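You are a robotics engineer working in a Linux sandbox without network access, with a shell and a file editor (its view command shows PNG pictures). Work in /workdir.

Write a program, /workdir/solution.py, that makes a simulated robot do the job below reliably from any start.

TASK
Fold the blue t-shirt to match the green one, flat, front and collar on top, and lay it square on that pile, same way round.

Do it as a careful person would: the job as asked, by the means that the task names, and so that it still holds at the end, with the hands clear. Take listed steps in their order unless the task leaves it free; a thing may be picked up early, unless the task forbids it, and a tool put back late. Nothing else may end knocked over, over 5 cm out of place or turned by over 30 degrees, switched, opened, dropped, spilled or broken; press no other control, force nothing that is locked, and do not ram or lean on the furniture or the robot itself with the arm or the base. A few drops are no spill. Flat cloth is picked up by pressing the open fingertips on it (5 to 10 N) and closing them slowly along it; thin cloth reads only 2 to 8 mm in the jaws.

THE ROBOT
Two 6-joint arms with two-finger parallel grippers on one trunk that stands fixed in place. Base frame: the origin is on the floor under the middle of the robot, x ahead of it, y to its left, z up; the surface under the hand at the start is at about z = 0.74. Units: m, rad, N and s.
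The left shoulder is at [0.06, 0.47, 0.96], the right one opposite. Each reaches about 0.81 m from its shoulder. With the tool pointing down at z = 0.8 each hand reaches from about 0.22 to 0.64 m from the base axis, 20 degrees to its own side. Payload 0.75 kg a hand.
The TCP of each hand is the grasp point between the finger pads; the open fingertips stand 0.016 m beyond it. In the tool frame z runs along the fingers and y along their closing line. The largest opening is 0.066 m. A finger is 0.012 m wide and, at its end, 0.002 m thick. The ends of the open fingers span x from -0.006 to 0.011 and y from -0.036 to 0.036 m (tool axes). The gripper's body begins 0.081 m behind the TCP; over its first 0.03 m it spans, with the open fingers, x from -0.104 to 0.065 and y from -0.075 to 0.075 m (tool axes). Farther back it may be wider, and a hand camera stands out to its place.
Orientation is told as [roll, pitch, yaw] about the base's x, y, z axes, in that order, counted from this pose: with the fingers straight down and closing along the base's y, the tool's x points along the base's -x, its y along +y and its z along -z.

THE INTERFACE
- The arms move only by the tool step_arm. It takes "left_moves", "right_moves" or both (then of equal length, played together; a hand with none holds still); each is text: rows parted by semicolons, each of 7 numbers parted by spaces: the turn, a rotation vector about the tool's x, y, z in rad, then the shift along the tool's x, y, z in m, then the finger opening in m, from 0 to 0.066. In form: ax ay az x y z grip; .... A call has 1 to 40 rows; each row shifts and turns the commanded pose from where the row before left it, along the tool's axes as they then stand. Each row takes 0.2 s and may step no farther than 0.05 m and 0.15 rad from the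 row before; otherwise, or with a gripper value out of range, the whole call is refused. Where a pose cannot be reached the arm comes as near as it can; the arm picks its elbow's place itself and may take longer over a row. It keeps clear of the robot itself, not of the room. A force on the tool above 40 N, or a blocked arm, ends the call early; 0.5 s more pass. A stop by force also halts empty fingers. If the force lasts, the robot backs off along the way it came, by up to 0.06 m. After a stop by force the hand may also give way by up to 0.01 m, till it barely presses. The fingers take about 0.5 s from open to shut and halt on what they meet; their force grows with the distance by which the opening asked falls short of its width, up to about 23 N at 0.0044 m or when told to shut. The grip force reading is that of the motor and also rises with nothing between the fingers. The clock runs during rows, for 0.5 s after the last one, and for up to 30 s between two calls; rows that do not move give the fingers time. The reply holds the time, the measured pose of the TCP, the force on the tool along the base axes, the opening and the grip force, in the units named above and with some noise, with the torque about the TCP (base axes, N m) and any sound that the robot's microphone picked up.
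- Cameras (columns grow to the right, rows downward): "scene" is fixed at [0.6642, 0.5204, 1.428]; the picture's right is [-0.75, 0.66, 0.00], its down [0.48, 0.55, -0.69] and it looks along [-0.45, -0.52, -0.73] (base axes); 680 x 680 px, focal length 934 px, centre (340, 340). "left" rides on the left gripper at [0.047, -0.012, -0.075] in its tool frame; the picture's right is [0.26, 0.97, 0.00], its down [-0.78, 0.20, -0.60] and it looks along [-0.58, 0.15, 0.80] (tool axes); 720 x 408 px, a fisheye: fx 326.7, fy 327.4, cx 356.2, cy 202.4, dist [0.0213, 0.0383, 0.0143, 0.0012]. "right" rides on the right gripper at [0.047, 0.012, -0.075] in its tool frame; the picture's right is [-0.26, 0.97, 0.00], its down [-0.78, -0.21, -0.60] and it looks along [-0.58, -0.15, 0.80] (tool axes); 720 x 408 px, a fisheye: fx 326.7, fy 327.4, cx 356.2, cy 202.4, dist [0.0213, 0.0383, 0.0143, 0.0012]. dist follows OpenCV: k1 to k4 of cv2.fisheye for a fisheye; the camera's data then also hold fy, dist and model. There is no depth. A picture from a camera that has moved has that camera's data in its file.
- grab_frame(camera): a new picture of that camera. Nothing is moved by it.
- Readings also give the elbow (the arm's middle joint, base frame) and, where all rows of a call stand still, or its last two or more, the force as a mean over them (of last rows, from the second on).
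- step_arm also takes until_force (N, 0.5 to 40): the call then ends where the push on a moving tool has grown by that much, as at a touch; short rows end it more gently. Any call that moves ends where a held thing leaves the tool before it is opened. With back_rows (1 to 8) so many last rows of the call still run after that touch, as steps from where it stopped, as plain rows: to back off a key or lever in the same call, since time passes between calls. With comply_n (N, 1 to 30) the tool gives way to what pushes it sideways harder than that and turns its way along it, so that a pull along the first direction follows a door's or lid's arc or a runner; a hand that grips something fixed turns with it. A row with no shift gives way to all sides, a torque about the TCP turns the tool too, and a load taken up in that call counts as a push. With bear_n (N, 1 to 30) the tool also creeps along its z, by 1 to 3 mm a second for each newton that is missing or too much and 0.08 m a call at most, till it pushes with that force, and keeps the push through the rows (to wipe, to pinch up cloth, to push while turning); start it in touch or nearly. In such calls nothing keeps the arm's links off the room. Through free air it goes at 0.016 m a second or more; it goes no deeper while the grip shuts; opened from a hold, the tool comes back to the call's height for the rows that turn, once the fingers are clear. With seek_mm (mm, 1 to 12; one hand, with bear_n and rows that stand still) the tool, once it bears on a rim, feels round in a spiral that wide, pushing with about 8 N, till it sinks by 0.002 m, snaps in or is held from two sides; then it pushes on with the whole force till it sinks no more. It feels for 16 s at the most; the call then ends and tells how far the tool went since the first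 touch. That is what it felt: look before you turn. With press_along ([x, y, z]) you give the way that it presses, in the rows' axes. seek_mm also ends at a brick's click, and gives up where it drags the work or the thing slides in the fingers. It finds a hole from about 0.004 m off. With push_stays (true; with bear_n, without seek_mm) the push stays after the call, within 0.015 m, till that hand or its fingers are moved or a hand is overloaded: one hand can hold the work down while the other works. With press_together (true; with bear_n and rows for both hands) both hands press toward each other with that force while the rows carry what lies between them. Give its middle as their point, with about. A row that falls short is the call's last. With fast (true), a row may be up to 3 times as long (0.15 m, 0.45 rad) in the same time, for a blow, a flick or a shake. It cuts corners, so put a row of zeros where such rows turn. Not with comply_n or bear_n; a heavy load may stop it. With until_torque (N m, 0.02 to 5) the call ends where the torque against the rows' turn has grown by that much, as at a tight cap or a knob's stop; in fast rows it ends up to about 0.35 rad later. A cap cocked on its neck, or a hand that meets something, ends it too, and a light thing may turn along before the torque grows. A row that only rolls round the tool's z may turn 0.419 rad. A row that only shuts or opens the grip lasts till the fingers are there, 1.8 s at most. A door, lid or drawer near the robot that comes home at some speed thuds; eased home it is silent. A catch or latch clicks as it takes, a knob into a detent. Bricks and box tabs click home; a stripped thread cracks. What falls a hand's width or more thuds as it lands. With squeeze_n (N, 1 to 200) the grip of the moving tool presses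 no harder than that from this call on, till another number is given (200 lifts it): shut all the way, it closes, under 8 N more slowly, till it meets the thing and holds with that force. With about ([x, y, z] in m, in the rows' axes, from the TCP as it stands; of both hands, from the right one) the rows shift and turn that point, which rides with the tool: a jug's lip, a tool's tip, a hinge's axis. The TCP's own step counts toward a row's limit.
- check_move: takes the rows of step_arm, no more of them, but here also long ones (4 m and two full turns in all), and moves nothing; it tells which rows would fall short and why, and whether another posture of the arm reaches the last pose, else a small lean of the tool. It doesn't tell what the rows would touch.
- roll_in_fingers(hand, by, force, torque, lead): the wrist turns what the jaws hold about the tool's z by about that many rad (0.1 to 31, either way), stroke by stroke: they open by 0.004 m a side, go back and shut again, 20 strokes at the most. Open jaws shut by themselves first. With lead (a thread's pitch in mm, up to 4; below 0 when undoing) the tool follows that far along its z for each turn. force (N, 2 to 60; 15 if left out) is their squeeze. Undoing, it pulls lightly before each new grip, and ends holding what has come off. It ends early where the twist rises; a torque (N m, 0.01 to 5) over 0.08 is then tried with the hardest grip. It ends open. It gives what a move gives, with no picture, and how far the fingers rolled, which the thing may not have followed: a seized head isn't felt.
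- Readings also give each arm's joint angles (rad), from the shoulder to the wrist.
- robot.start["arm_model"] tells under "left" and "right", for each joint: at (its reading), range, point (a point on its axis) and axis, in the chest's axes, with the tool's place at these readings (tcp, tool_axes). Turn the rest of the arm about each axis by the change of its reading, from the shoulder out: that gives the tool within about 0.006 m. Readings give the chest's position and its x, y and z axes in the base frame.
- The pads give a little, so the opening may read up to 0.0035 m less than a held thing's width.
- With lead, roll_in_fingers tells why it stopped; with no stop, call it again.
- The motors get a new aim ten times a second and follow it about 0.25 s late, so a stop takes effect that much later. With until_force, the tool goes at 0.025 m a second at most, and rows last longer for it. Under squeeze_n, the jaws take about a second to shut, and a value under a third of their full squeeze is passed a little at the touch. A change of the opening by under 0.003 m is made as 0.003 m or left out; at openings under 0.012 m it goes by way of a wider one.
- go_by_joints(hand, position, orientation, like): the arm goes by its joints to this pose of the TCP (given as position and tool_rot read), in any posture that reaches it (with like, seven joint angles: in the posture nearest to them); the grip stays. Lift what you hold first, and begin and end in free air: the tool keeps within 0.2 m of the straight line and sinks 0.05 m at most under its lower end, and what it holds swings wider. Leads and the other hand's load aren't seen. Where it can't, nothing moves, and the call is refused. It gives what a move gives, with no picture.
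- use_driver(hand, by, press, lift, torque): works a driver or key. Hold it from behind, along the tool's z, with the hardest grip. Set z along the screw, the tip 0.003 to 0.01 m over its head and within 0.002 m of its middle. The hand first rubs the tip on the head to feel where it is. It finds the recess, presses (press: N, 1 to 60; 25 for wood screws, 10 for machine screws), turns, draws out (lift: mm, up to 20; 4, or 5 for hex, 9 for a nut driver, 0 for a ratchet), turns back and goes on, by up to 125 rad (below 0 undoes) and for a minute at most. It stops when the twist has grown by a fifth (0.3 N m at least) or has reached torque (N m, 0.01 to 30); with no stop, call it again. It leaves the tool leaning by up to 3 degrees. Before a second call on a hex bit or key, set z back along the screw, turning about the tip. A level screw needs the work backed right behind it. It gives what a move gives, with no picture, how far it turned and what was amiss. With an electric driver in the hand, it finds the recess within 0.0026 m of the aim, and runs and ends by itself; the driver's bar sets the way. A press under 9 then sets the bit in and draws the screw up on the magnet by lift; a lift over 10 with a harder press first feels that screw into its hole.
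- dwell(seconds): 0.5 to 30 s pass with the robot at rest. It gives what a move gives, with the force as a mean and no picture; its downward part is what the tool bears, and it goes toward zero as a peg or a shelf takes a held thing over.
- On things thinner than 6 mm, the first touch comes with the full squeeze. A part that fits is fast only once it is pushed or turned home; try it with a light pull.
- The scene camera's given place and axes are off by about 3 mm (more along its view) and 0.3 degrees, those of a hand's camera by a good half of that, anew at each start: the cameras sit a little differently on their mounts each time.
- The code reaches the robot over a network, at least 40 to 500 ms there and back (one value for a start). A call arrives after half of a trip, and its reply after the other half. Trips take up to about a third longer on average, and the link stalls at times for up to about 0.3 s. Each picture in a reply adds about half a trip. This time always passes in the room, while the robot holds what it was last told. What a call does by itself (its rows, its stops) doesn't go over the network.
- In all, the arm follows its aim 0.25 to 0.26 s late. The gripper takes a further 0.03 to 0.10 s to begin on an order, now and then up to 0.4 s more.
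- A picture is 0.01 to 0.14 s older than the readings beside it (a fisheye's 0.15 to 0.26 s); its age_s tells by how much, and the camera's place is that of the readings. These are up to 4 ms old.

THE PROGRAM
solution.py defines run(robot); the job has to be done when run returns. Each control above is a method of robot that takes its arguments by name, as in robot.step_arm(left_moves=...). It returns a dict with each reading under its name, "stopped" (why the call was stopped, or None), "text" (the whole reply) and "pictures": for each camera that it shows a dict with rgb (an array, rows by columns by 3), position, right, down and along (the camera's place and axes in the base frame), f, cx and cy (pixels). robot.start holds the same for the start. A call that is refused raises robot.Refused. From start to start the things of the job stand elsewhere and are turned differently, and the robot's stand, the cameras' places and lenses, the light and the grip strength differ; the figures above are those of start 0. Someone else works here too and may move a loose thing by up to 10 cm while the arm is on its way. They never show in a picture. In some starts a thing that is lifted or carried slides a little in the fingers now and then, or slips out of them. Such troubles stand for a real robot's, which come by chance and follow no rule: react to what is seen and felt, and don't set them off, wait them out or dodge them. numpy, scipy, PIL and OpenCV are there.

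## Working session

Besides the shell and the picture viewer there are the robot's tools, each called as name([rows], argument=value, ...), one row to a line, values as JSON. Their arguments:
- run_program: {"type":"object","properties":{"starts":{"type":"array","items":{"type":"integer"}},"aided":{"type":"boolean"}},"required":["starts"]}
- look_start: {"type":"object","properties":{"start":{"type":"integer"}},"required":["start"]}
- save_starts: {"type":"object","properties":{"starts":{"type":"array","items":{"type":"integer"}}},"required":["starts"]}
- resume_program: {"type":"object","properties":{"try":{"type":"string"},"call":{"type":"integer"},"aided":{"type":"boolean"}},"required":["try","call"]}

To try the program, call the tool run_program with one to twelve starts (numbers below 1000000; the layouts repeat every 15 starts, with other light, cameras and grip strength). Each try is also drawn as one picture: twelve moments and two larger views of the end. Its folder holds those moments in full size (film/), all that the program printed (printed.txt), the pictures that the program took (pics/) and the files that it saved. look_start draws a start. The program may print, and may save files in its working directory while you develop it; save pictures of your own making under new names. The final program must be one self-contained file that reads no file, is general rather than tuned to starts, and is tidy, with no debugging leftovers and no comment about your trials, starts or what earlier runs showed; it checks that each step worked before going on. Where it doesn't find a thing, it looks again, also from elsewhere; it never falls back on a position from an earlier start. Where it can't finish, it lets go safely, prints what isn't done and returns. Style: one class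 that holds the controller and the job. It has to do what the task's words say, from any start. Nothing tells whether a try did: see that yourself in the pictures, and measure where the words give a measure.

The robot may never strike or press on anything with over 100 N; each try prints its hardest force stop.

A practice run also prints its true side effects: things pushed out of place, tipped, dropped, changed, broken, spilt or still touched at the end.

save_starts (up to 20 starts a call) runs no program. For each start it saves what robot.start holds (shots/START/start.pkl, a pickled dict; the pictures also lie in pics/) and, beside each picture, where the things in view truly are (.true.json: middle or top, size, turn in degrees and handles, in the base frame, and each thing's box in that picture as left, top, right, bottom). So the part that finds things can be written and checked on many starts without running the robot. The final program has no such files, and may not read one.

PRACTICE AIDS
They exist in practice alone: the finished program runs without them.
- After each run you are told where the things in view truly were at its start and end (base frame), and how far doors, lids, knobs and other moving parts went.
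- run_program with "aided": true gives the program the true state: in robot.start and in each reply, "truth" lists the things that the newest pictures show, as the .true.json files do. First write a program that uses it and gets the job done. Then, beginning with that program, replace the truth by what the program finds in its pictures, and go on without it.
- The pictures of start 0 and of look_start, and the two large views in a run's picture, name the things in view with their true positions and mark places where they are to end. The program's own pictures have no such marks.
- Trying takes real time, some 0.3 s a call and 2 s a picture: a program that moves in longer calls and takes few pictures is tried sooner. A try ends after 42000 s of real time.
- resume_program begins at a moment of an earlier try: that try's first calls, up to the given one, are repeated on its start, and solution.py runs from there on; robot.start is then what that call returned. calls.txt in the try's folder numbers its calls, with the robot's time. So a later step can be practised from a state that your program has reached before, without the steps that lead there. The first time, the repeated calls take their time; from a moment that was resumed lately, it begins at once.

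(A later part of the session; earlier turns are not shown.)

View /tmp/a.png

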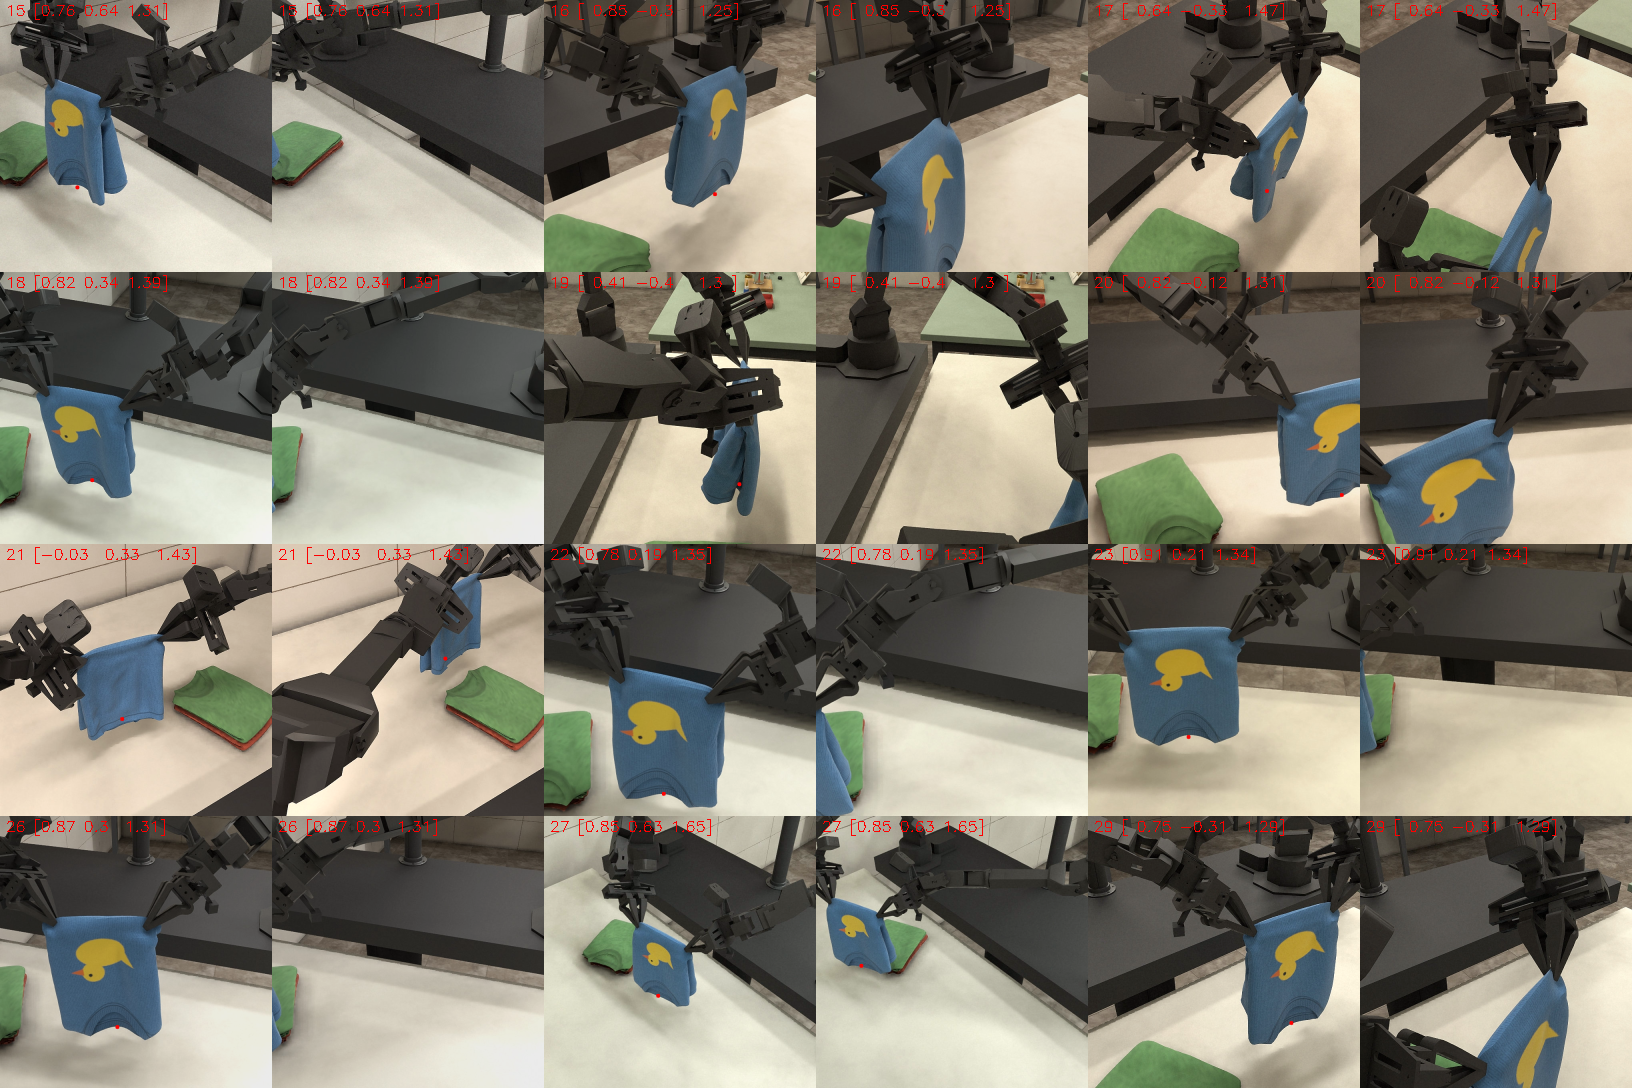

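```bash
cd /workdir; ls; ls dev; wc -l dev/main.py; cmp dev/main.py solution.py && echo same; ls runs | tail -30
```

```text
dev
pics
runs
shots
solution.py
start0
base.py
base2.py
base3.py
base4.py
base5.py
cal.py
cal2.py
cal3.py
calres.py
col.py
crease.py
cv.py
dry.sh
e1.py
e10.py
e2.py
e3.py
e4.py
e5.py
e6.py
e7.py
e8.py
e9.py
ed.py
ends
fake.py
fake2.py
fin.py
flap.py
geo.py
hang.py
hemend.py
hemtr.py
hemv.py
hs.py
hv.py
hv2.py
hyp.py
keys.py
lg.py
log.pkl
log.txt
main.py
main15.py
main16.py
main17.py
main18.py
main19.py
main20.py
main21.py
mk.sh
ov.py
p1.py
p2.py
pg.py
plan.py
push.py
recv.py
reg.py
replay.py
score.py
sheet.py
show.py
side.py
st.py
tab.py
un.py
variants.py
wrap.py
986 dev/main.py
same
019_start2
019_start23
019_start24
019_start27
019_start8
019_start9
020_start15
020_start16
020_start17
020_start18
020_start19
020_start20
020_start21
020_start22
020_start23
020_start26
020_start27
020_start29
021_start30
021_start31
021_start32
021_start33
021_start34
021_start35
021_start37
021_start38
021_start39
021_start40
021_start43
021_start44
```

```bash
cd /workdir; sed -n 1,420p dev/main.py
```

```text
"""Fold the blue t-shirt like the green one and lay it square on the pile.

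The shirt lies flat, back up, with its hem toward the robot. Both hands fold
its sides in and its hem up to the collar, turn the packet half round on the
table, lift it by the fold and lay it down front up. As the pile lies out of
the left hand's reach, it is slid nearer for this and slid back afterwards.

A frame is [x, y, angle] on the table. In a shirt's frame u runs from the hem
to the collar and v to the left. A shape is a shirt's frame followed, for the
left and the right side, by the u and |v| of the near corner and the |v| of the
crease at the shoulder, or by three NaN where that side lies open.
A pose is [x, y, z, yaw, lean x, lean y, opening] of the fingertips.
"""
import re
from collections import namedtuple

import cv2
import numpy as np
from scipy.optimize import least_squares
from scipy.spatial.transform import Rotation
from scipy.stats import qmc

rad = np.radians
KEEP = np.nan

# The robot
SIDE = {"left": 1, "right": -1}
SHOULDER = {hand: np.array([0.06, 0.47 * s, 0.96]) for hand, s in SIDE.items()}
UPPER_ARM, FOREARM, HAND, FINGERTIP, OPEN = 0.3058, 0.300, 0.216, 0.016, 0.066
POINTING_DOWN = np.diag([-1.0, 1.0, -1.0])
GRIPPER_HULL = np.array(
    [(x, y, -0.097) for x in (-0.012, 0.012) for y in (-0.075, 0.075)]
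    + [(x, y, z) for x in (-0.104, 0.065) for y in (-0.012, 0.012) for z in (-0.097, -0.127)])
TRUNK_FRONT = 0.190
JOINT_ERROR = rad([1.0, 0.7, 0.7, 3.0, 2.0, 4.0])  # how far the joints may truly lie from their readings
SAG = 0.018  # how far a rising hand stays below its command
FREE = 0.047  # the length of a row in free air

# The table and the shirts
TABLE, PILE_TOP = 0.740, 0.782
HIDDEN, OTHER, BLUE, GREEN = range(4)
RIM_ON_PILE = {GREEN: PILE_TOP - 0.016, BLUE: PILE_TOP + 0.010}
PATTERN = np.array([(0.0, 0.1665), (0.262, 0.1665), (0.247, 0.207), (0.340, 0.259), (0.402, 0.150),
                    (0.437, 0.068), (0.450, 0.054), (0.439, 0.028), (0.436, 0.0)])  # half a flat shirt's outline
HEM_CORNER, CUFF_CORNER = PATTERN[0], PATTERN[3]
LENGTH, SHOULDER_U = 0.450, 0.425
CREASE = {1: slice(3, 6), -1: slice(6, 9)}
LIES_OPEN, FOLDED = [np.nan] * 3, [0.221, 0.0945, 0.0945]
TOLERANCE = 0.025

# The folds. What is added to half the pile's width, at the hem and at the shoulder, to aim a side's crease:
FIRST_CREASE, SECOND_CREASE, CREASE_WANTED = (-0.010, 0.011), (-0.003, 0.004), (-0.008, -0.002)
# The way of a side: the part done, the part of the full height, and the part of the sag that is made up for.
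ARC = (0.275, 0.83, 1), (0.5, 1, 1), (0.725, 0.85, 0.5), (0.9, 0.51, 0), (0.985, 0.24, 0)
SIDES_AT_X = 0.283  # where the hem lies while the sides are folded
CORNER_BITE, WRIST_TURN = 0.033, 35  # cloth taken at a corner; degrees by which the hem's hand turns and leans
Pinch = namedtuple("Pinch", "bite inset tilt splay rim over thickness")
HEM_PINCH = Pinch(bite=0.040, inset=0.030, tilt=37, splay=15, rim=0.008, over=0.11, thickness=0.0)
FOLD_PINCH = Pinch(bite=0.032, inset=0.030, tilt=33, splay=0, rim=0.011, over=0.14, thickness=0.0042)
HANG_PITCH, HANG_TILT, HANG_SPLAY = 28, 17, -12  # degrees that the hands add while the packet hangs
LAY_OFFSET = np.array([0.005, -0.006, rad(-3)])  # where to aim in the pile's frame


def unit(vector):
    return np.asarray(vector, float) / np.linalg.norm(vector)


def wrap(angle):
    return (angle + np.pi) % (2 * np.pi) - np.pi


def heading(angle):
    return np.stack([np.cos(angle), np.sin(angle)], -1)


def bearing(vector):
    return np.arctan2(vector[1], vector[0])


def turned(points, angle):
    points = np.asarray(points, float)
    return points[..., :1] * heading(angle) + points[..., 1:] * heading(angle + np.pi / 2)


def place(frame, points):
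    """Points given in a frame, on the table."""
    return frame[..., :2] + turned(points, frame[..., 2])


def local(frame, points):
    """Points on the table, in a frame."""
    return turned(points - frame[:2], -frame[2])


def outline(shape):
    """The polygon of a shape on the table."""
    halves = []
    for side, (near, near_v, far_v) in zip((1, -1), shape[3:].reshape(2, 3)):
        half = PATTERN
        if not np.isnan(near):
            shoulder = np.interp(far_v, PATTERN[[5, 4], 1], PATTERN[[5, 4], 0])
            half = np.vstack([(near, near_v), (shoulder, far_v), PATTERN[5:]])
        halves.append(half * [1, side])
    return place(shape, np.vstack([halves[0], halves[1][-2::-1]]))


def fold_end(shape):
    """The left and the right corner at the end away from the collar."""
    return outline(shape)[[0, -1]]


def box(shape):
    """The frame in the middle of a folded shape, and its length and width."""
    left, right = shape[3:].reshape(2, 3)
    near = fold_end(shape).mean(0)
    angle = bearing(place(shape, (SHOULDER_U, (left[2] - right[2]) / 2)) - near)
    length = (place(shape, (LENGTH, 0)) - near) @ heading(angle)
    size = np.array([length, (left[1:].sum() + right[1:].sum()) / 2])
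    return np.r_[near + length / 2 * heading(angle), angle], size


def shifted(shape, shift):
    """A frame, shape or pose, moved along the table."""
    return np.r_[shape[:2] + shift, shape[2:]]


def carried(shape, start, end):
    """A shape after the motion that takes one frame to another."""
    return np.r_[place(end, local(start, shape[:2])), shape[2] + end[2] - start[2], shape[3:]]


def distances(polygon, points):
    """Signed distances of points from a polygon's edge."""
    edges = np.roll(polygon, -1, 0) - polygon
    gaps = points[:, None] - polygon
    along = np.clip((gaps * edges).sum(-1) / (edges * edges).sum(-1), 0, 1)
    gaps = gaps - along[..., None] * edges
    lengths = np.hypot(gaps[..., 0], gaps[..., 1])
    rows, nearest = np.arange(len(points)), lengths.argmin(1)
    gaps, edges = gaps[rows, nearest], edges[nearest]
    return lengths[rows, nearest] * np.sign(gaps[:, 1] * edges[:, 0] - gaps[:, 0] * edges[:, 1])


def robust_fit(residuals, count):
    """Parameters, in units of their spread, that make most residuals (in m) small."""
    x = np.zeros(count)
    for scale, loss in ((0.02, "soft_l1"), (0.008, "cauchy"), (0.003, "cauchy")):
        x = least_squares(lambda y: np.r_[residuals(y), 0.008 * y], x, loss=loss, f_scale=scale, max_nfev=12).x
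    return x


def pose(xy=(KEEP, KEEP), z=KEEP, yaw=KEEP, lean=(KEEP, KEEP), grip=KEEP):
    """A pose; what is left out stays as it is."""
    return np.array([xy[0], xy[1], z, yaw, lean[0], lean[1], grip], float)


def leaning(degrees, toward):
    return rad(degrees) * heading(toward)


def tilted(xy, z, yaw, degrees=0.0, grip=KEEP):
    return pose(xy, z, yaw, leaning(degrees, yaw), grip)


def tool_axes(p):
    turn = Rotation.from_rotvec([p[5], -p[4], 0]) * Rotation.from_rotvec([0, 0, p[3]])
    return turn.as_matrix() @ POINTING_DOWN


def pose_at(tip, axes, like):
    """The pose with this tip and these axes that has the turn and the opening of another."""
    lean = np.arccos(np.clip(-axes[2, 2], -1, 1)) * heading(bearing(axes[:2, 2]))
    upright = Rotation.from_rotvec([-lean[1], lean[0], 0]).as_matrix() @ axes
    return pose(tip, tip[2], like[3] + wrap(bearing(-upright[:, 0]) - like[3]), lean, like[6])


def displaced(p, twist):
    return pose_at(p[:3] + twist[3:], Rotation.from_rotvec(twist[:3]).as_matrix() @ tool_axes(p), p)


def facing(hand, xy, z, angle, tilt, pitch=0.0, splay=0.0, grip=KEEP):
    """A pose that is tilted toward the other hand and closes along the angle, toward which it is pitched."""
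    upright = tilted(xy, z, angle - SIDE[hand] * rad(90 + splay), tilt, grip)
    return displaced(upright, np.r_[leaning(pitch, angle - np.pi / 2), np.zeros(4)])


def arm_links(hand, p):
    """The wrist from the shoulder, and the directions of upper arm, forearm and hand."""
    lean = np.hypot(p[..., 4], p[..., 5])[..., None] + 1e-9
    fingers = np.concatenate([p[..., 4:6] * np.sin(lean) / lean, -np.cos(lean)], -1)
    wrist = p[..., :3] - HAND * fingers - SHOULDER[hand]
    radius = np.hypot(wrist[..., 0], wrist[..., 1])[..., None]
    span = np.clip(np.hypot(radius, wrist[..., 2:]), 0.1, 0.605)
    links = []
    for sign, a, b in ((1, UPPER_ARM, FOREARM), (-1, FOREARM, UPPER_ARM)):
        rise = np.arctan2(wrist[..., 2:], radius) + sign * np.arccos((a * a + span ** 2 - b * b) / (2 * a * span))
        links.append(np.concatenate([wrist[..., :2] / radius * np.cos(rise), np.sin(rise)], -1))
    return wrist, links[0], links[1], fingers


def strain(hand, p):
    """Above zero where the arm is overstretched, cramped, at its shoulder's stop or straight at the wrist."""
    wrist, upper, fore, fingers = arm_links(hand, p)
    bend = np.arccos(np.clip((fore * fingers).sum(-1), -1, 1))
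    return np.maximum.reduce([np.abs(np.linalg.norm(wrist, axis=-1) - 0.383) - 0.203,
                              0.1 * (rad(10) - np.arcsin(upper[..., 2])), 0.1 * (rad(18) - bend)])


def within_reach(hand, p, slack=0.0):
    """The pose, leaning outward by as much as the arm needs."""
    if strain(hand, p) <= slack:
        return p
    leans = np.array(sorted(np.arange(-30, 70, 0.5), key=abs))
    options = np.tile(p, (len(leans), 1))
    options[:, 4:6] += rad(leans)[:, None] * unit(p[:2] - SHOULDER[hand][:2])
    return options[np.argmin(np.maximum(strain(hand, options), slack))]


def joint_twists(hand, p):
    """The turn and the shift of the fingertips for each radian of each joint."""
    wrist, upper, fore, fingers = arm_links(hand, p)
    across = unit([-wrist[1], wrist[0], 0])
    axes = np.array([(0, 0, 1), across, across, fore, unit(np.cross(fore, fingers)), fingers])
    points = SHOULDER[hand] + np.array([np.zeros(3), np.zeros(3), UPPER_ARM * upper, wrist, wrist, wrist])
    return np.hstack([axes, np.cross(axes, p[:3] - points)])


def clears_trunk(p, front):
    hull = p[:3] + GRIPPER_HULL @ tool_axes(p).T
    return ((hull[:, 0] > front) | (hull[:, 2] > 0.85)).all()


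def step_row(a, b):
    """The row of step_arm that leads from one pose to another."""
    axes_a, axes_b = tool_axes(a), tool_axes(b)
    shift = b[:3] - FINGERTIP * axes_b[:, 2] - a[:3] + FINGERTIP * axes_a[:, 2]
    return np.r_[Rotation.from_matrix(axes_a.T @ axes_b).as_rotvec(), axes_a.T @ shift, b[6]]


class ShirtFolder:
    """Drives the two arms by what the hand cameras show, and does the job with them."""

    def __init__(self, robot):
        self.robot = robot
        self.reply = robot.start
        self.joint_errors = {hand: np.zeros(6) for hand in SIDE}
        self.sent = {hand: self.read_pose(hand, pose(yaw=0.0, grip=OPEN)) for hand in SIDE}
        self.aim = dict(self.sent)
        self.trunk = TRUNK_FRONT + 0.004
        self.rays = {}
        self.fingers = {}
        self.to_do = ["fold the sides in", "fold the hem up", "lay the shirt square on the pile"]

    # Moving

    def read_pose(self, hand, like):
        axes = Rotation.from_euler("xyz", self.reply[hand + "_tool_rot"]).as_matrix() @ POINTING_DOWN
        return pose_at(np.array(self.reply[hand + "_position"]) + FINGERTIP * axes[:, 2], axes, like)

    def true_pose(self, hand):
        read = self.read_pose(hand, self.sent[hand])
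        return displaced(read, self.joint_errors[hand] @ joint_twists(hand, read))

    def motor_pose(self, hand, wanted):
        """What to ask of the motors so that the fingertips truly come to a pose."""
        wanted = p = within_reach(hand, wanted)
        for _ in range(2):
            p = displaced(wanted, -self.joint_errors[hand] @ joint_twists(hand, p))
        return within_reach(hand, p, 0.003)

    @staticmethod
    def rows_between(start, end, step):
        """The poses, by hand, of the rows that lead from one set of poses to another."""
        count = max(max(np.linalg.norm((end[h] - start[h])[:3]) / step,
                        np.linalg.norm((end[h] - start[h])[3:6]) / 0.146) for h in start)
        way = [start]
        for part in np.linspace(0, 1, int(count) + 2)[1:]:
            a = way[-1]
            b = {h: within_reach(h, start[h] + (end[h] - start[h]) * part, 0.008) for h in start}
            rows = [step_row(a[h], b[h]) for h in start]
            pieces = max(max(np.linalg.norm(r[:3]) / 0.148, np.linalg.norm(r[3:6]) / 0.049) for r in rows)
            way += [{h: a[h] + (b[h] - a[h]) * f for h in start} for f in np.linspace(0, 1, int(pieces) + 2)[1:]]
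        return way[1:]

    def play(self, way):
        """Run rows to these motor poses, passing over a few that fall short. False if the arms were held up."""
        hands, shortfalls = list(way[0]), 0
        while way:
            poses, way = [self.sent] + way[:40], way[40:]
            moves = {hand + "_moves": ";".join(" ".join(f"{value:.5f}" for value in step_row(a[hand], b[hand]))
                                               for a, b in zip(poses, poses[1:])) for hand in hands}
            self.reply = self.robot.step_arm(**moves)
            self.sent = {**self.sent, **poses[-1]}
            short = re.search(r"hand out of reach.*?row (\d+)", self.reply["text"])
            if not (short or self.reply["stopped"]):
                continue
            here = {hand: self.read_pose(hand, self.sent[hand]) for hand in hands}
            self.sent.update(here)
            shortfalls += 1
            if "robot's body" in self.reply["text"]:
                self.trunk = min(self.trunk + 0.003, TRUNK_FRONT + 0.03)
            if self.reply["stopped"] or shortfalls > 6:
                self.aim.update({hand: self.true_pose(hand) for hand in hands})
                return False
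            way = poses[int(short[1]) + 1:] + way
            way[:1] = self.rows_between(here, way[0], 0.02) if way else []
        return True

    def move(self, *keys, rest=0):
        """Go through keys of (poses by hand, length of a row), then stand still for some rows."""
        hands = [hand for hand in SIDE if any(hand in poses for poses, _ in keys)]
        way = [{hand: self.sent[hand] for hand in hands}]
        for poses, step in keys:
            end = dict(way[-1])
            for hand, p in poses.items():
                self.aim[hand] = np.where(np.isnan(p), self.aim[hand], p)
                end[hand] = self.motor_pose(hand, self.aim[hand])
            way += self.rows_between(way[-1], end, step)
        return self.play(way[1:] + way[-1:] * rest)

    def set_grip(self, hands, opening):
        for _ in range(2):
            for hand in hands:
                self.aim[hand] = np.r_[self.aim[hand][:6], opening]
            if self.play([{hand: np.r_[self.sent[hand][:6], opening] for hand in hands}]):
                return

    def holds(self, hand, thickness=0.0):
        return max(thickness, 0.0006) < self.reply[hand + "_opening"] < 0.025

    def lifted(self, z=0.89):
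        """The key that takes both hands straight up, clear of the cloth and the pile."""
        return {hand: pose(z=max(self.aim[hand][2], z)) for hand in SIDE}, 0.04

    def parked(self, hand):
        return tilted((0.34, 0.40 * SIDE[hand]), 1.03, -SIDE[hand] * rad(40), grip=OPEN)

    # Seeing

    def look(self, camera, close=False):
        """A view: each pixel's label, with the camera's place as the motors tell it.

        What is dark counts as hidden. In a close view that holds for the hand's own fingers only, not for shadows.
        """
        picture = self.robot.grab_frame(camera=camera)["pictures"][camera]
        if camera not in self.rays:
            self.rays[camera] = self.pixel_rays(picture)
        view = {"camera": camera, "place": np.array(picture["position"], float),
                "axes": np.array([picture["right"], picture["down"], picture["along"]], float).T}
        if camera in SIDE:
            read = self.read_pose(camera, self.sent[camera])
            view["tip"], view["twists"] = read[:3], joint_twists(camera, read)
        image = cv2.GaussianBlur(picture["rgb"], (0, 0), 0.8).astype(np.float32) + 1
        spots, _ = self.on_plane(view, self.rays[camera][::6, ::6].reshape(-1, 3), TABLE)
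        colours = image[::6, ::6].reshape(-1, 3)
        on_table = (np.abs(spots[:, 0] - 0.55) < 0.32) & (np.abs(spots[:, 1]) < 0.6)
        colours = colours[on_table] if on_table.sum() > 100 else colours
        pale = colours.min(1)
        image /= np.median(colours[pale >= 0.8 * np.percentile(pale, 98)], axis=0)
        red, green, blue = np.moveaxis(image, -1, 0)
        bright = image.max(-1)
        labels = np.where((bright > 0.42) | ((red > 1.6 * green) & (red > 0.2)), OTHER, HIDDEN).astype(np.uint8)
        labels[(blue > 1.45 * red) & (bright > 0.25)] = BLUE
        labels[(green > 1.18 * red) & (green > 1.2 * blue) & (bright > 0.2)] = GREEN
        printed = ((red > 1.9 * blue) & (green > 1.6 * blue) & (green > 0.45)).astype(np.uint8)
        labels[cv2.dilate(cv2.erode(printed, np.ones((5, 5))), np.ones((35, 35))) > 0] = HIDDEN
        view["labels"] = labels = cv2.medianBlur(labels, 3)
        if camera in SIDE and self.reply[camera + "_opening"] > OPEN - 0.004:
            self.fingers[camera] = self.fingers.get(camera, 0) + np.where(labels == HIDDEN, 1, -1)
            if close:
                shaded = np.where((blue > 1.45 * red) & (bright > 0.12), BLUE, OTHER)
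                labels[labels == HIDDEN] = shaded[labels == HIDDEN]
                labels[cv2.dilate((self.fingers[camera] > 0).astype(np.uint8), np.ones((5, 5))) > 0] = HIDDEN
        return view

    @staticmethod
    def pixel_rays(picture):
        height, width = picture["rgb"].shape[:2]
        columns, rows = np.meshgrid(np.arange(width), np.arange(height))
        flat = np.stack([(columns - picture["cx"]) / picture["f"],
                         (rows - picture["cy"]) / picture.get("fy", picture["f"])], -1)
        if picture.get("model") == "fisheye":
            flat = cv2.fisheye.undistortPoints(flat, np.eye(3), np.array(picture["dist"], float))
        rays = np.dstack([flat, np.ones((height, width))])
        return rays / np.linalg.norm(rays, axis=-1, keepdims=True)

    def on_plane(self, view, rays, z, joint_errors=None):
        """Where a view's rays meet a level plane, and the sine of their slope."""
        origin, axes = view["place"], view["axes"]
        if view["camera"] in SIDE:
            twist = (joint_errors or self.joint_errors)[view["camera"]] @ view["twists"]
            turn = Rotation.from_rotvec(twist[:3]).as_matrix()
            origin, axes = view["tip"] + twist[3:] + turn @ (origin - view["tip"]), turn @ axes
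        rays = rays @ axes.T
        slope = np.maximum(-rays[:, 2], 0.02)
        return origin[:2] + rays[:, :2] * ((origin[2] - z) / slope)[:, None], slope

    def edge_rays(self, view, colour):
        """The rays to the rim of a colour, except where the robot or the print makes that rim."""
        labels = view["labels"]
        patch = cv2.morphologyEx((labels == colour).astype(np.uint8), cv2.MORPH_OPEN, np.ones((5, 5)))
        rim = cv2.morphologyEx(patch, cv2.MORPH_GRADIENT, cv2.getStructuringElement(cv2.MORPH_CROSS, (3, 3)))
        hidden = cv2.morphologyEx((labels == HIDDEN).astype(np.uint8), cv2.MORPH_OPEN, np.ones((5, 5)))
        return self.rays[view["camera"]][(rim > 0) & (cv2.dilate(hidden, np.ones((9, 9))) == 0)]

    def edge_points(self, views, colour, z):
        """The rim of a colour on the table, one point to a small cell."""
        points = [np.zeros((0, 2))]
        for view in views:
            spots, slope = self.on_plane(view, self.edge_rays(view, colour), z)
            spots = spots[slope > 0.6]
            points.append(spots[np.unique(np.round(spots / 0.004), axis=0, return_index=True)[1]])
        return np.vstack(points)

    def search(self, views, colour, z, shape, sweep):
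        """The shape, moved to where it best covers a colour when turned by up to sweep degrees."""
        cell, corner, cells = 0.01, np.array([-0.2, -1.1]), (160, 220)
        votes = np.zeros(cells, np.float32)
        for view in views:
            labels = view["labels"][::3, ::3].ravel()
```

```bash
cd /workdir; sed -n 420,700p dev/main.py
```

```text
            labels = view["labels"][::3, ::3].ravel()
            spots, slope = self.on_plane(view, self.rays[view["camera"]][::3, ::3].reshape(-1, 3), z)
            index = np.round((spots - corner) / cell).astype(int)
            seen = (labels != HIDDEN) & (slope > 0.4) & ((index >= 0) & (index < cells)).all(1)
            np.add.at(votes, tuple(index[seen].T), np.where(labels[seen] == colour, 1, -1))
        middle = np.r_[outline(shape).mean(0), 0.0]
        matches = []
        for turn in rad(np.arange(-sweep, sweep + 1, 5)):
            polygon = np.round(outline(carried(shape, middle, np.array([0.4, 0.4, turn]))) / cell)
            stamp = cv2.fillPoly(np.zeros((81, 81), np.float32), [polygon[:, ::-1].astype(np.int32)], 1)
            scores = cv2.matchTemplate(np.sign(votes), stamp, cv2.TM_CCORR)
            best = np.array(np.unravel_index(scores.argmax(), scores.shape))
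            matches.append((scores.max(), *(corner + cell * best + 0.4), turn))
        return carried(shape, middle, np.array(max(matches)[1:]))

    def measure(self, views, colour, z, guess, sweep, give=0.015):
        """The shape that best fits the rim of a colour, its creases giving a little, and the share that it fits."""
        shape = self.search(views, colour, z, guess, sweep)
        rim = self.edge_points(views, colour, z)
        points = rim[np.abs(distances(outline(shape), rim)) < 0.06]
        if len(points) < 60:
            return shape, 0.0
        middle = np.r_[outline(shape).mean(0), 0.0]

        def varied(x):
            cut = shape + np.r_[0, 0, 0, give * x[3:]]
            return carried(cut, middle, middle + x[:3] * [0.03, 0.03, rad(6)])

        shape = varied(robust_fit(lambda x: distances(outline(varied(x)), points), 9))
        gaps = np.abs(distances(outline(shape), rim))
        return shape, (gaps[gaps < 0.2] < 0.012).mean()

    def viewpoint(self, hand, xy, z, yaw, tilt=0.0):
        """A pose to look from, drawn in toward the shoulder until the hand needs little more lean."""
        p = tilted((max(xy[0], 0.28), xy[1]), z, yaw, tilt, OPEN)
        while strain(hand, p) > 0.025:
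            p[:2] -= 0.01 * unit(p[:2] - SHOULDER[hand][:2])
        return p

    def find_blue(self, z, *guesses, give=0.015):
        """Look down on the blue shirt from both sides, and from elsewhere if need be, for the shape that fits it."""
        polygon = outline(guesses[0])
        middle = (polygon.min(0) + polygon.max(0)) / 2
        spread = max(0.155, 0.4 * np.ptp(polygon[:, 1]))
        views = []
        for height, wider, enough in ((1.03, 0.0, 0.82), (1.10, 0.08, 0.72), (1.00, 0.04, 0.62)):
            poses = {hand: self.viewpoint(hand, middle + [0, s * (spread + wider)], height, -s * np.pi / 2)
                     for hand, s in SIDE.items()}
            apart = {hand: np.r_[KEEP, (self.aim[hand][1:] + p[1:]) / 2] for hand, p in poses.items()}
            apart = {hand: np.r_[p[:2], max(p[2], 0.92), p[3:]] for hand, p in apart.items()}
            self.move(self.lifted(), (apart, FREE), (poses, FREE), rest=2)
            views += [self.look(hand) for hand in SIDE]
            fits = [self.measure(views, BLUE, z, guess, 30, give) for guess in guesses]
            shape, share = max(fits, key=lambda fit: fit[1])
            if share > enough:
                return shape
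        raise RuntimeError("the blue shirt does not lie as it should")

    def find_pile(self, guess, colour=GREEN, give=0.015):
        """Look down on the pile's top shirt with the right hand, and from elsewhere if need be."""
        self.move(self.lifted(), ({"left": self.parked("left")}, FREE))
        frame, views = box(guess)[0], []
        for shift in ((-0.11, 0.02), (-0.05, 0.03), (-0.07, 0.12), (-0.07, -0.12)):
            self.move(({"right": self.viewpoint("right", place(frame, shift), 1.04, wrap(frame[2]), -8)}, FREE), rest=2)
            views.append(self.look("right"))
            if len(views) > 1:
                shape, share = self.measure(views, colour, RIM_ON_PILE[colour], guess, 40, give)
                if share > 0.6:
                    return shape
        raise RuntimeError("the pile cannot be made out")

    def corner_shift(self, hand, shape, corner, z):
        """How far a corner lies from where it is expected, seen from close by; None if it is not there."""
        polygon = outline(shape)
        points = self.edge_points([self.look(hand, close=True)], BLUE, z)
        points = points[np.linalg.norm(points - corner, axis=1) < 0.06]
        if len(points) < 10:
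            return None
        shift = 0.02 * robust_fit(lambda x: distances(polygon, points - 0.02 * x), 2)
        return shift if (np.abs(distances(polygon, points - shift)) < 0.008).mean() > 0.5 else None

    def survey(self, middle, height):
        """Views of the table from all cameras, then of the flat shirt from all round, and that shirt's rough shape."""
        self.move(({hand: self.viewpoint(hand, middle + np.array([0, 0.22 * s]), height, -s * np.pi / 2)
                    for hand, s in SIDE.items()}, FREE), rest=2)
        views = [self.look(camera) for camera in ("scene", "left", "right")]
        shirt = self.search(views, BLUE, TABLE, np.r_[middle, 0.0, LIES_OPEN, LIES_OPEN], 60)
        if np.linalg.norm(outline(shirt).mean(0) - middle) > 0.4:
            return views, shirt
        stations = (0.10, 0.24, 0.92, -80, 25), (0.24, 0.19, 0.94, -10, 0), (0.22, 0.14, 1.02, 60, -15)
        for u, v, z, yaw, tilt in stations:
            self.move(({hand: self.viewpoint(hand, place(shirt, (u, s * v)), z, s * rad(yaw), tilt)
                        for hand, s in SIDE.items()}, FREE), rest=2)
            views += [self.look(hand) for hand in SIDE]
        return views, self.search(views, BLUE, TABLE, shirt, 30)

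    def calibrate(self, views, shirt):
        """Find the joints' errors from the flat shirt's outline. Gives its shape, or None if the views disagree."""
        rims = []
        for view in views:
            rays = self.edge_rays(view, BLUE)
            spots, slope = self.on_plane(view, rays, TABLE)
            rays = rays[(slope > 0.4) & (np.abs(distances(outline(shirt), spots)) < 0.1)]
            rims.append(rays[::len(rays) // 120 + 1])
        if sum(map(len, rims)) < 400:
            return None

        def unpack(x):
            errors = {"left": JOINT_ERROR * x[:6], "right": JOINT_ERROR * x[6:12]}
            return errors, shirt + np.r_[x[12:15] * [0.05, 0.05, rad(10)], np.zeros(6)]

        def residuals(x):
            errors, moved = unpack(x)
            spots, slopes = zip(*(self.on_plane(v, r, TABLE + 0.002, errors) for v, r in zip(views, rims)))
            spots = (spots[0] + 0.002 * x[15:],) + spots[1:]
            return distances(outline(moved), np.vstack(spots)) * np.concatenate(slopes)

        x = robust_fit(residuals, 17)
        if np.percentile(np.abs(residuals(x)), 75) > 0.005:
            return None
        self.joint_errors, shirt = unpack(x)
        self.aim = {hand: self.true_pose(hand) for hand in SIDE}
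        return shirt

    def find_shirt_and_pile(self):
        """The shapes of the flat blue shirt and of the green one, looked for from up to three places."""
        for middle, height in (((0.40, 0.08), 1.06), ((0.42, -0.04), 1.10), ((0.38, 0.18), 1.10)):
            views, shirt = self.survey(middle, height)
            shirt = self.calibrate(views, shirt)
            if shirt is not None and sum((view["labels"] == GREEN).sum() for view in views) > 3000:
                pile = self.search(views, GREEN, RIM_ON_PILE[GREEN], np.r_[np.zeros(3), FOLDED, FOLDED], 40)
                pile = self.find_pile(pile)
                return self.find_blue(TABLE + 0.003, shirt), pile
        raise RuntimeError("the flat blue shirt and the pile cannot be made out")

    # Handling cloth

    def pinch(self, shape, grasps, z, depth, over=0.11, back=0.0, thickness=0.0, seen_again=False):
        """Pinch the cloth with both hands. grasps holds by hand the pose, the corner and the way out of it.

        Each hand first checks on its corner, from as far back as is asked. It tries again, with a
        deeper bite, if it holds less than the thickness of all the layers.
        """
        def hover(hand, height):
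            p = grasps[hand][0]
            lean = p[4:6] - leaning(450 * back, p[3])
            return pose(p[:2] + shifts[hand] - back * heading(p[3]), TABLE + height, p[3], lean, OPEN)

        shifts = {hand: np.zeros(2) for hand in grasps}
        self.move(self.lifted(TABLE + over), ({hand: hover(hand, over) for hand in shifts}, FREE))
        for attempt in range(3):
            self.move(({hand: hover(hand, 0.05 + back / 3) for hand in shifts}, 0.03), rest=2)
            presses = {}
            for hand in shifts:
                p, corner, out = grasps[hand]
                shift = self.corner_shift(hand, shifted(shape, shifts[hand]), corner + shifts[hand], z)
                if shift is not None:
                    shifts[hand] = shifts[hand] + shift
                elif not seen_again:
                    return self.let_go()
                xy = p[:2] + shifts[hand] - 0.004 * unit(p[:2] - SHOULDER[hand][:2]) - 0.004 * attempt * out
                lean = p[4:6] - rad(1.5 + 2 * attempt) * out
                presses[hand] = pose(xy, TABLE - depth - 0.002 * attempt, p[3], lean, p[6])
            above = {hand: np.r_[p[:2], TABLE + 0.035 + back / 2, p[3:]] for hand, p in presses.items()}
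            self.move((above, 0.008 + back / 5), ({hand: pose(z=TABLE + 0.01) for hand in presses}, 0.015),
                      (presses, 0.012))
            hard = [hand for hand in presses if np.linalg.norm(self.reply[hand + "_ft_force"]) > 18]
            if hard:
                self.move(({hand: pose(z=self.aim[hand][2] + 0.004) for hand in hard}, 0.01))
            self.set_grip(presses, 0.0)
            shifts = {hand: shift for hand, shift in shifts.items() if not self.holds(hand, thickness * (attempt < 2))}
            if not shifts:
                return True
            self.set_grip(shifts, 0.03)
            self.move(({hand: pose(z=TABLE + 0.05) for hand in shifts}, 0.03))
        return self.let_go()

    def let_go(self):
        """Open both hands and lift them off. Always False, as it ends a step that went wrong."""
        self.set_grip(SIDE, 0.04)
        self.move(self.lifted())
        return False

    def put_back(self, keys):
        """Take what is still held back down the keys that lifted it, and let it go."""
        height = self.aim["left"][2]
        self.move(*[key for key in keys[:0:-1] if key[0]["left"][2] < height], keys[0])
        self.let_go()

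    def slide(self, poses, centre, shift, turn, depth, spread=0.0):
        """Press the shut fingers on the cloth and slide it, turning it about a centre."""
        def key(part, z):
            return {hand: pose(centre + part * shift + (1 + part * spread) * turned(p[:2] - centre, part * turn),
                               TABLE + z, p[3] + part * turn, turned(p[4:6], part * turn), 0.0)
                    for hand, p in poses.items()}

        if self.move(self.lifted(), (key(0, 0.10), FREE), (key(0, 0.03), 0.035), (key(0, -depth), 0.015)):
            self.move(*[(key(part, 0.004 - depth), 0.022) for part in (0.25, 0.5, 0.75, 1.0)])
        self.move(self.lifted(TABLE + 0.10))

    # Folding the sides

    def corner_grasp(self, hand, side, shirt, corner, out):
        """How to pinch a corner of the flat shirt: (pose, corner, way out) and the point held, or None."""
        corner, out = place(shirt, corner * [1, side]), turned(unit(out) * [1, side], shirt[2])
        opening = CORNER_BITE + 0.007
        options = sorted(((turn, tilt) for turn in range(-35, 36, 5) for tilt in range(-14, 45, 2)),
                         key=lambda option: option[0] ** 2 + option[1] ** 2)
        for turn, tilt in options:
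            yaw = shirt[2] + wrap(bearing(out) - side * np.pi / 2 - shirt[2]) + rad(turn)
            closing = side * heading(yaw + np.pi / 2)
            inner = corner - CORNER_BITE * unit(out + closing)
            ahead = np.interp(tilt, [-15, 0, 15], [-0.003, 0.004, 0.011])
            p = tilted(inner + closing * (opening / 2 + 0.001) + ahead * heading(yaw), TABLE - 0.01, yaw, tilt, opening)
            reached = strain(hand, p) <= 0 and p[0] > TRUNK_FRONT + 0.04
            if reached and clears_trunk(self.motor_pose(hand, p), self.trunk):
                return (p, corner, closing), np.abs(local(shirt, inner))
        return None

    def side_grasps(self, side, shirt):
        """By hand, the grasps of one side's cuff (by that side's hand) and hem; None if out of reach."""
        grasps = {hand: self.corner_grasp(hand, side, shirt, CUFF_CORNER, (0.27, 0.96)) if s == side
                  else self.corner_grasp(hand, side, shirt, HEM_CORNER, (-1, 1))
                  for hand, s in SIDE.items()}
        return grasps if all(grasps.values()) else None

    def bring_in_reach(self, side, shirt):
        """Slide the shirt by the least that lets both hands pinch one side of it."""
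        shifts = sorted(((x, y) for x in np.arange(-0.12, 0.13, 0.02) for y in np.arange(-0.12, 0.13, 0.04)),
                        key=lambda shift: np.hypot(shift[0], 1.5 * shift[1]))
        for shift in map(np.array, shifts):
            if all(self.side_grasps(side, shifted(shirt, shift + (spare, 0))) for spare in (-0.02, 0.012)):
                break
        else:
            raise RuntimeError("the shirt lies out of reach")

        def pressing(u, v):
            return {hand: tilted(place(shirt, (u, v * s)), TABLE, -s * rad(52)) for hand, s in SIDE.items()}

        def cost(spot):
            strains = [strain(hand, shifted(p, by)) for hand, p in pressing(*spot).items() for by in (0.0, shift)]
            return max(*strains, 0.10) - 0.3 * spot[0] + 0.01 * spot[1]

        ahead = [(0.335, v) for v in np.arange(0.125, 0.21, 0.01)] + [(0.29, 0.125), (0.24, 0.125)]
        u, v = min(ahead, key=cost) if shift[0] >= 0 else (0.08, 0.125)
        self.slide(pressing(u, v), place(shirt, (u, 0)), shift, 0.0, 0.010, spread=0.04)
        return shifted(shirt, shift)

    def fold_side(self, side, shirt, grasps, goal, hem, shoulder):
        """Draw the shirt taut to a goal frame by one side and fold that side in, with its crease at these |v|."""
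        slant = (shoulder - hem) / SHOULDER_U
        drag, arc = [{} for _ in range(5)], [{} for _ in range(5)]
        for hand, (_, (u, v)) in grasps.items():
            cuff = SIDE[hand] == side
            start = self.aim[hand]
            yaw = start[3] + goal[2] - shirt[2]
            over_pile = cuff and side < 0
            height, slack = (0.07, 0.02) if over_pile else (0.035, 0.007) if cuff else (0.022, 0.006)
            end = within_reach(hand, tilted(place(goal, (u, side * (v - slack))), TABLE + height, yaw, grip=0.0))
            for key, part in zip(drag, (0.12, 0.3, 0.5, 0.75, 1.0)):
                key[hand] = start + (end - start) * np.array([part, part, 0, part ** 2, part ** 2, part ** 2, 1])
                key[hand][2] = TABLE + height * min(1, 0.5 + part) + (SAG if cuff or side < 0 else SAG / 3)
            flap = v - hem - slant * u
            last = goal[2] - (0 if cuff else side * rad(WRIST_TURN))
            lean = leaning(0 if cuff else WRIST_TURN, last + side * np.pi / 2)
            peak = flap * (0.82 if cuff else 0.9)
            for key, (part, rise, sag) in zip(arc, ARC):
                xy = place(goal, (u + 2 * flap * slant * part, side * (v - 2 * flap * part)))
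                z = TABLE + max(height * (part < 0.5), peak * rise, 0.028) + SAG * sag
                key[hand] = pose(xy, z, yaw + (last - yaw) * part, lean * part, 0.0)
        unfolded = np.r_[goal, shirt[3:]]
        folded = unfolded.copy()
        folded[CREASE[side]] = 0.0, hem, shoulder
        if self.move(*[(key, 0.025) for key in drag]) and self.move(*[(key, 0.03) for key in arc]):
            self.set_grip(SIDE, 0.03)
            inward = heading(goal[2] - side * np.pi / 2)
            wipes = {hand: (0.02, 0.025) if s == side else (0.04, 0.012) for hand, s in SIDE.items()}
            self.move(({hand: pose(self.aim[hand][:2] + along * inward, self.aim[hand][2] + up)
                        for hand, (along, up) in wipes.items()}, 0.02))
        else:
            self.move(({hand: np.r_[p[:2], TABLE + 0.03, p[3:]] for hand, p in drag[-1].items()}, 0.03))
```

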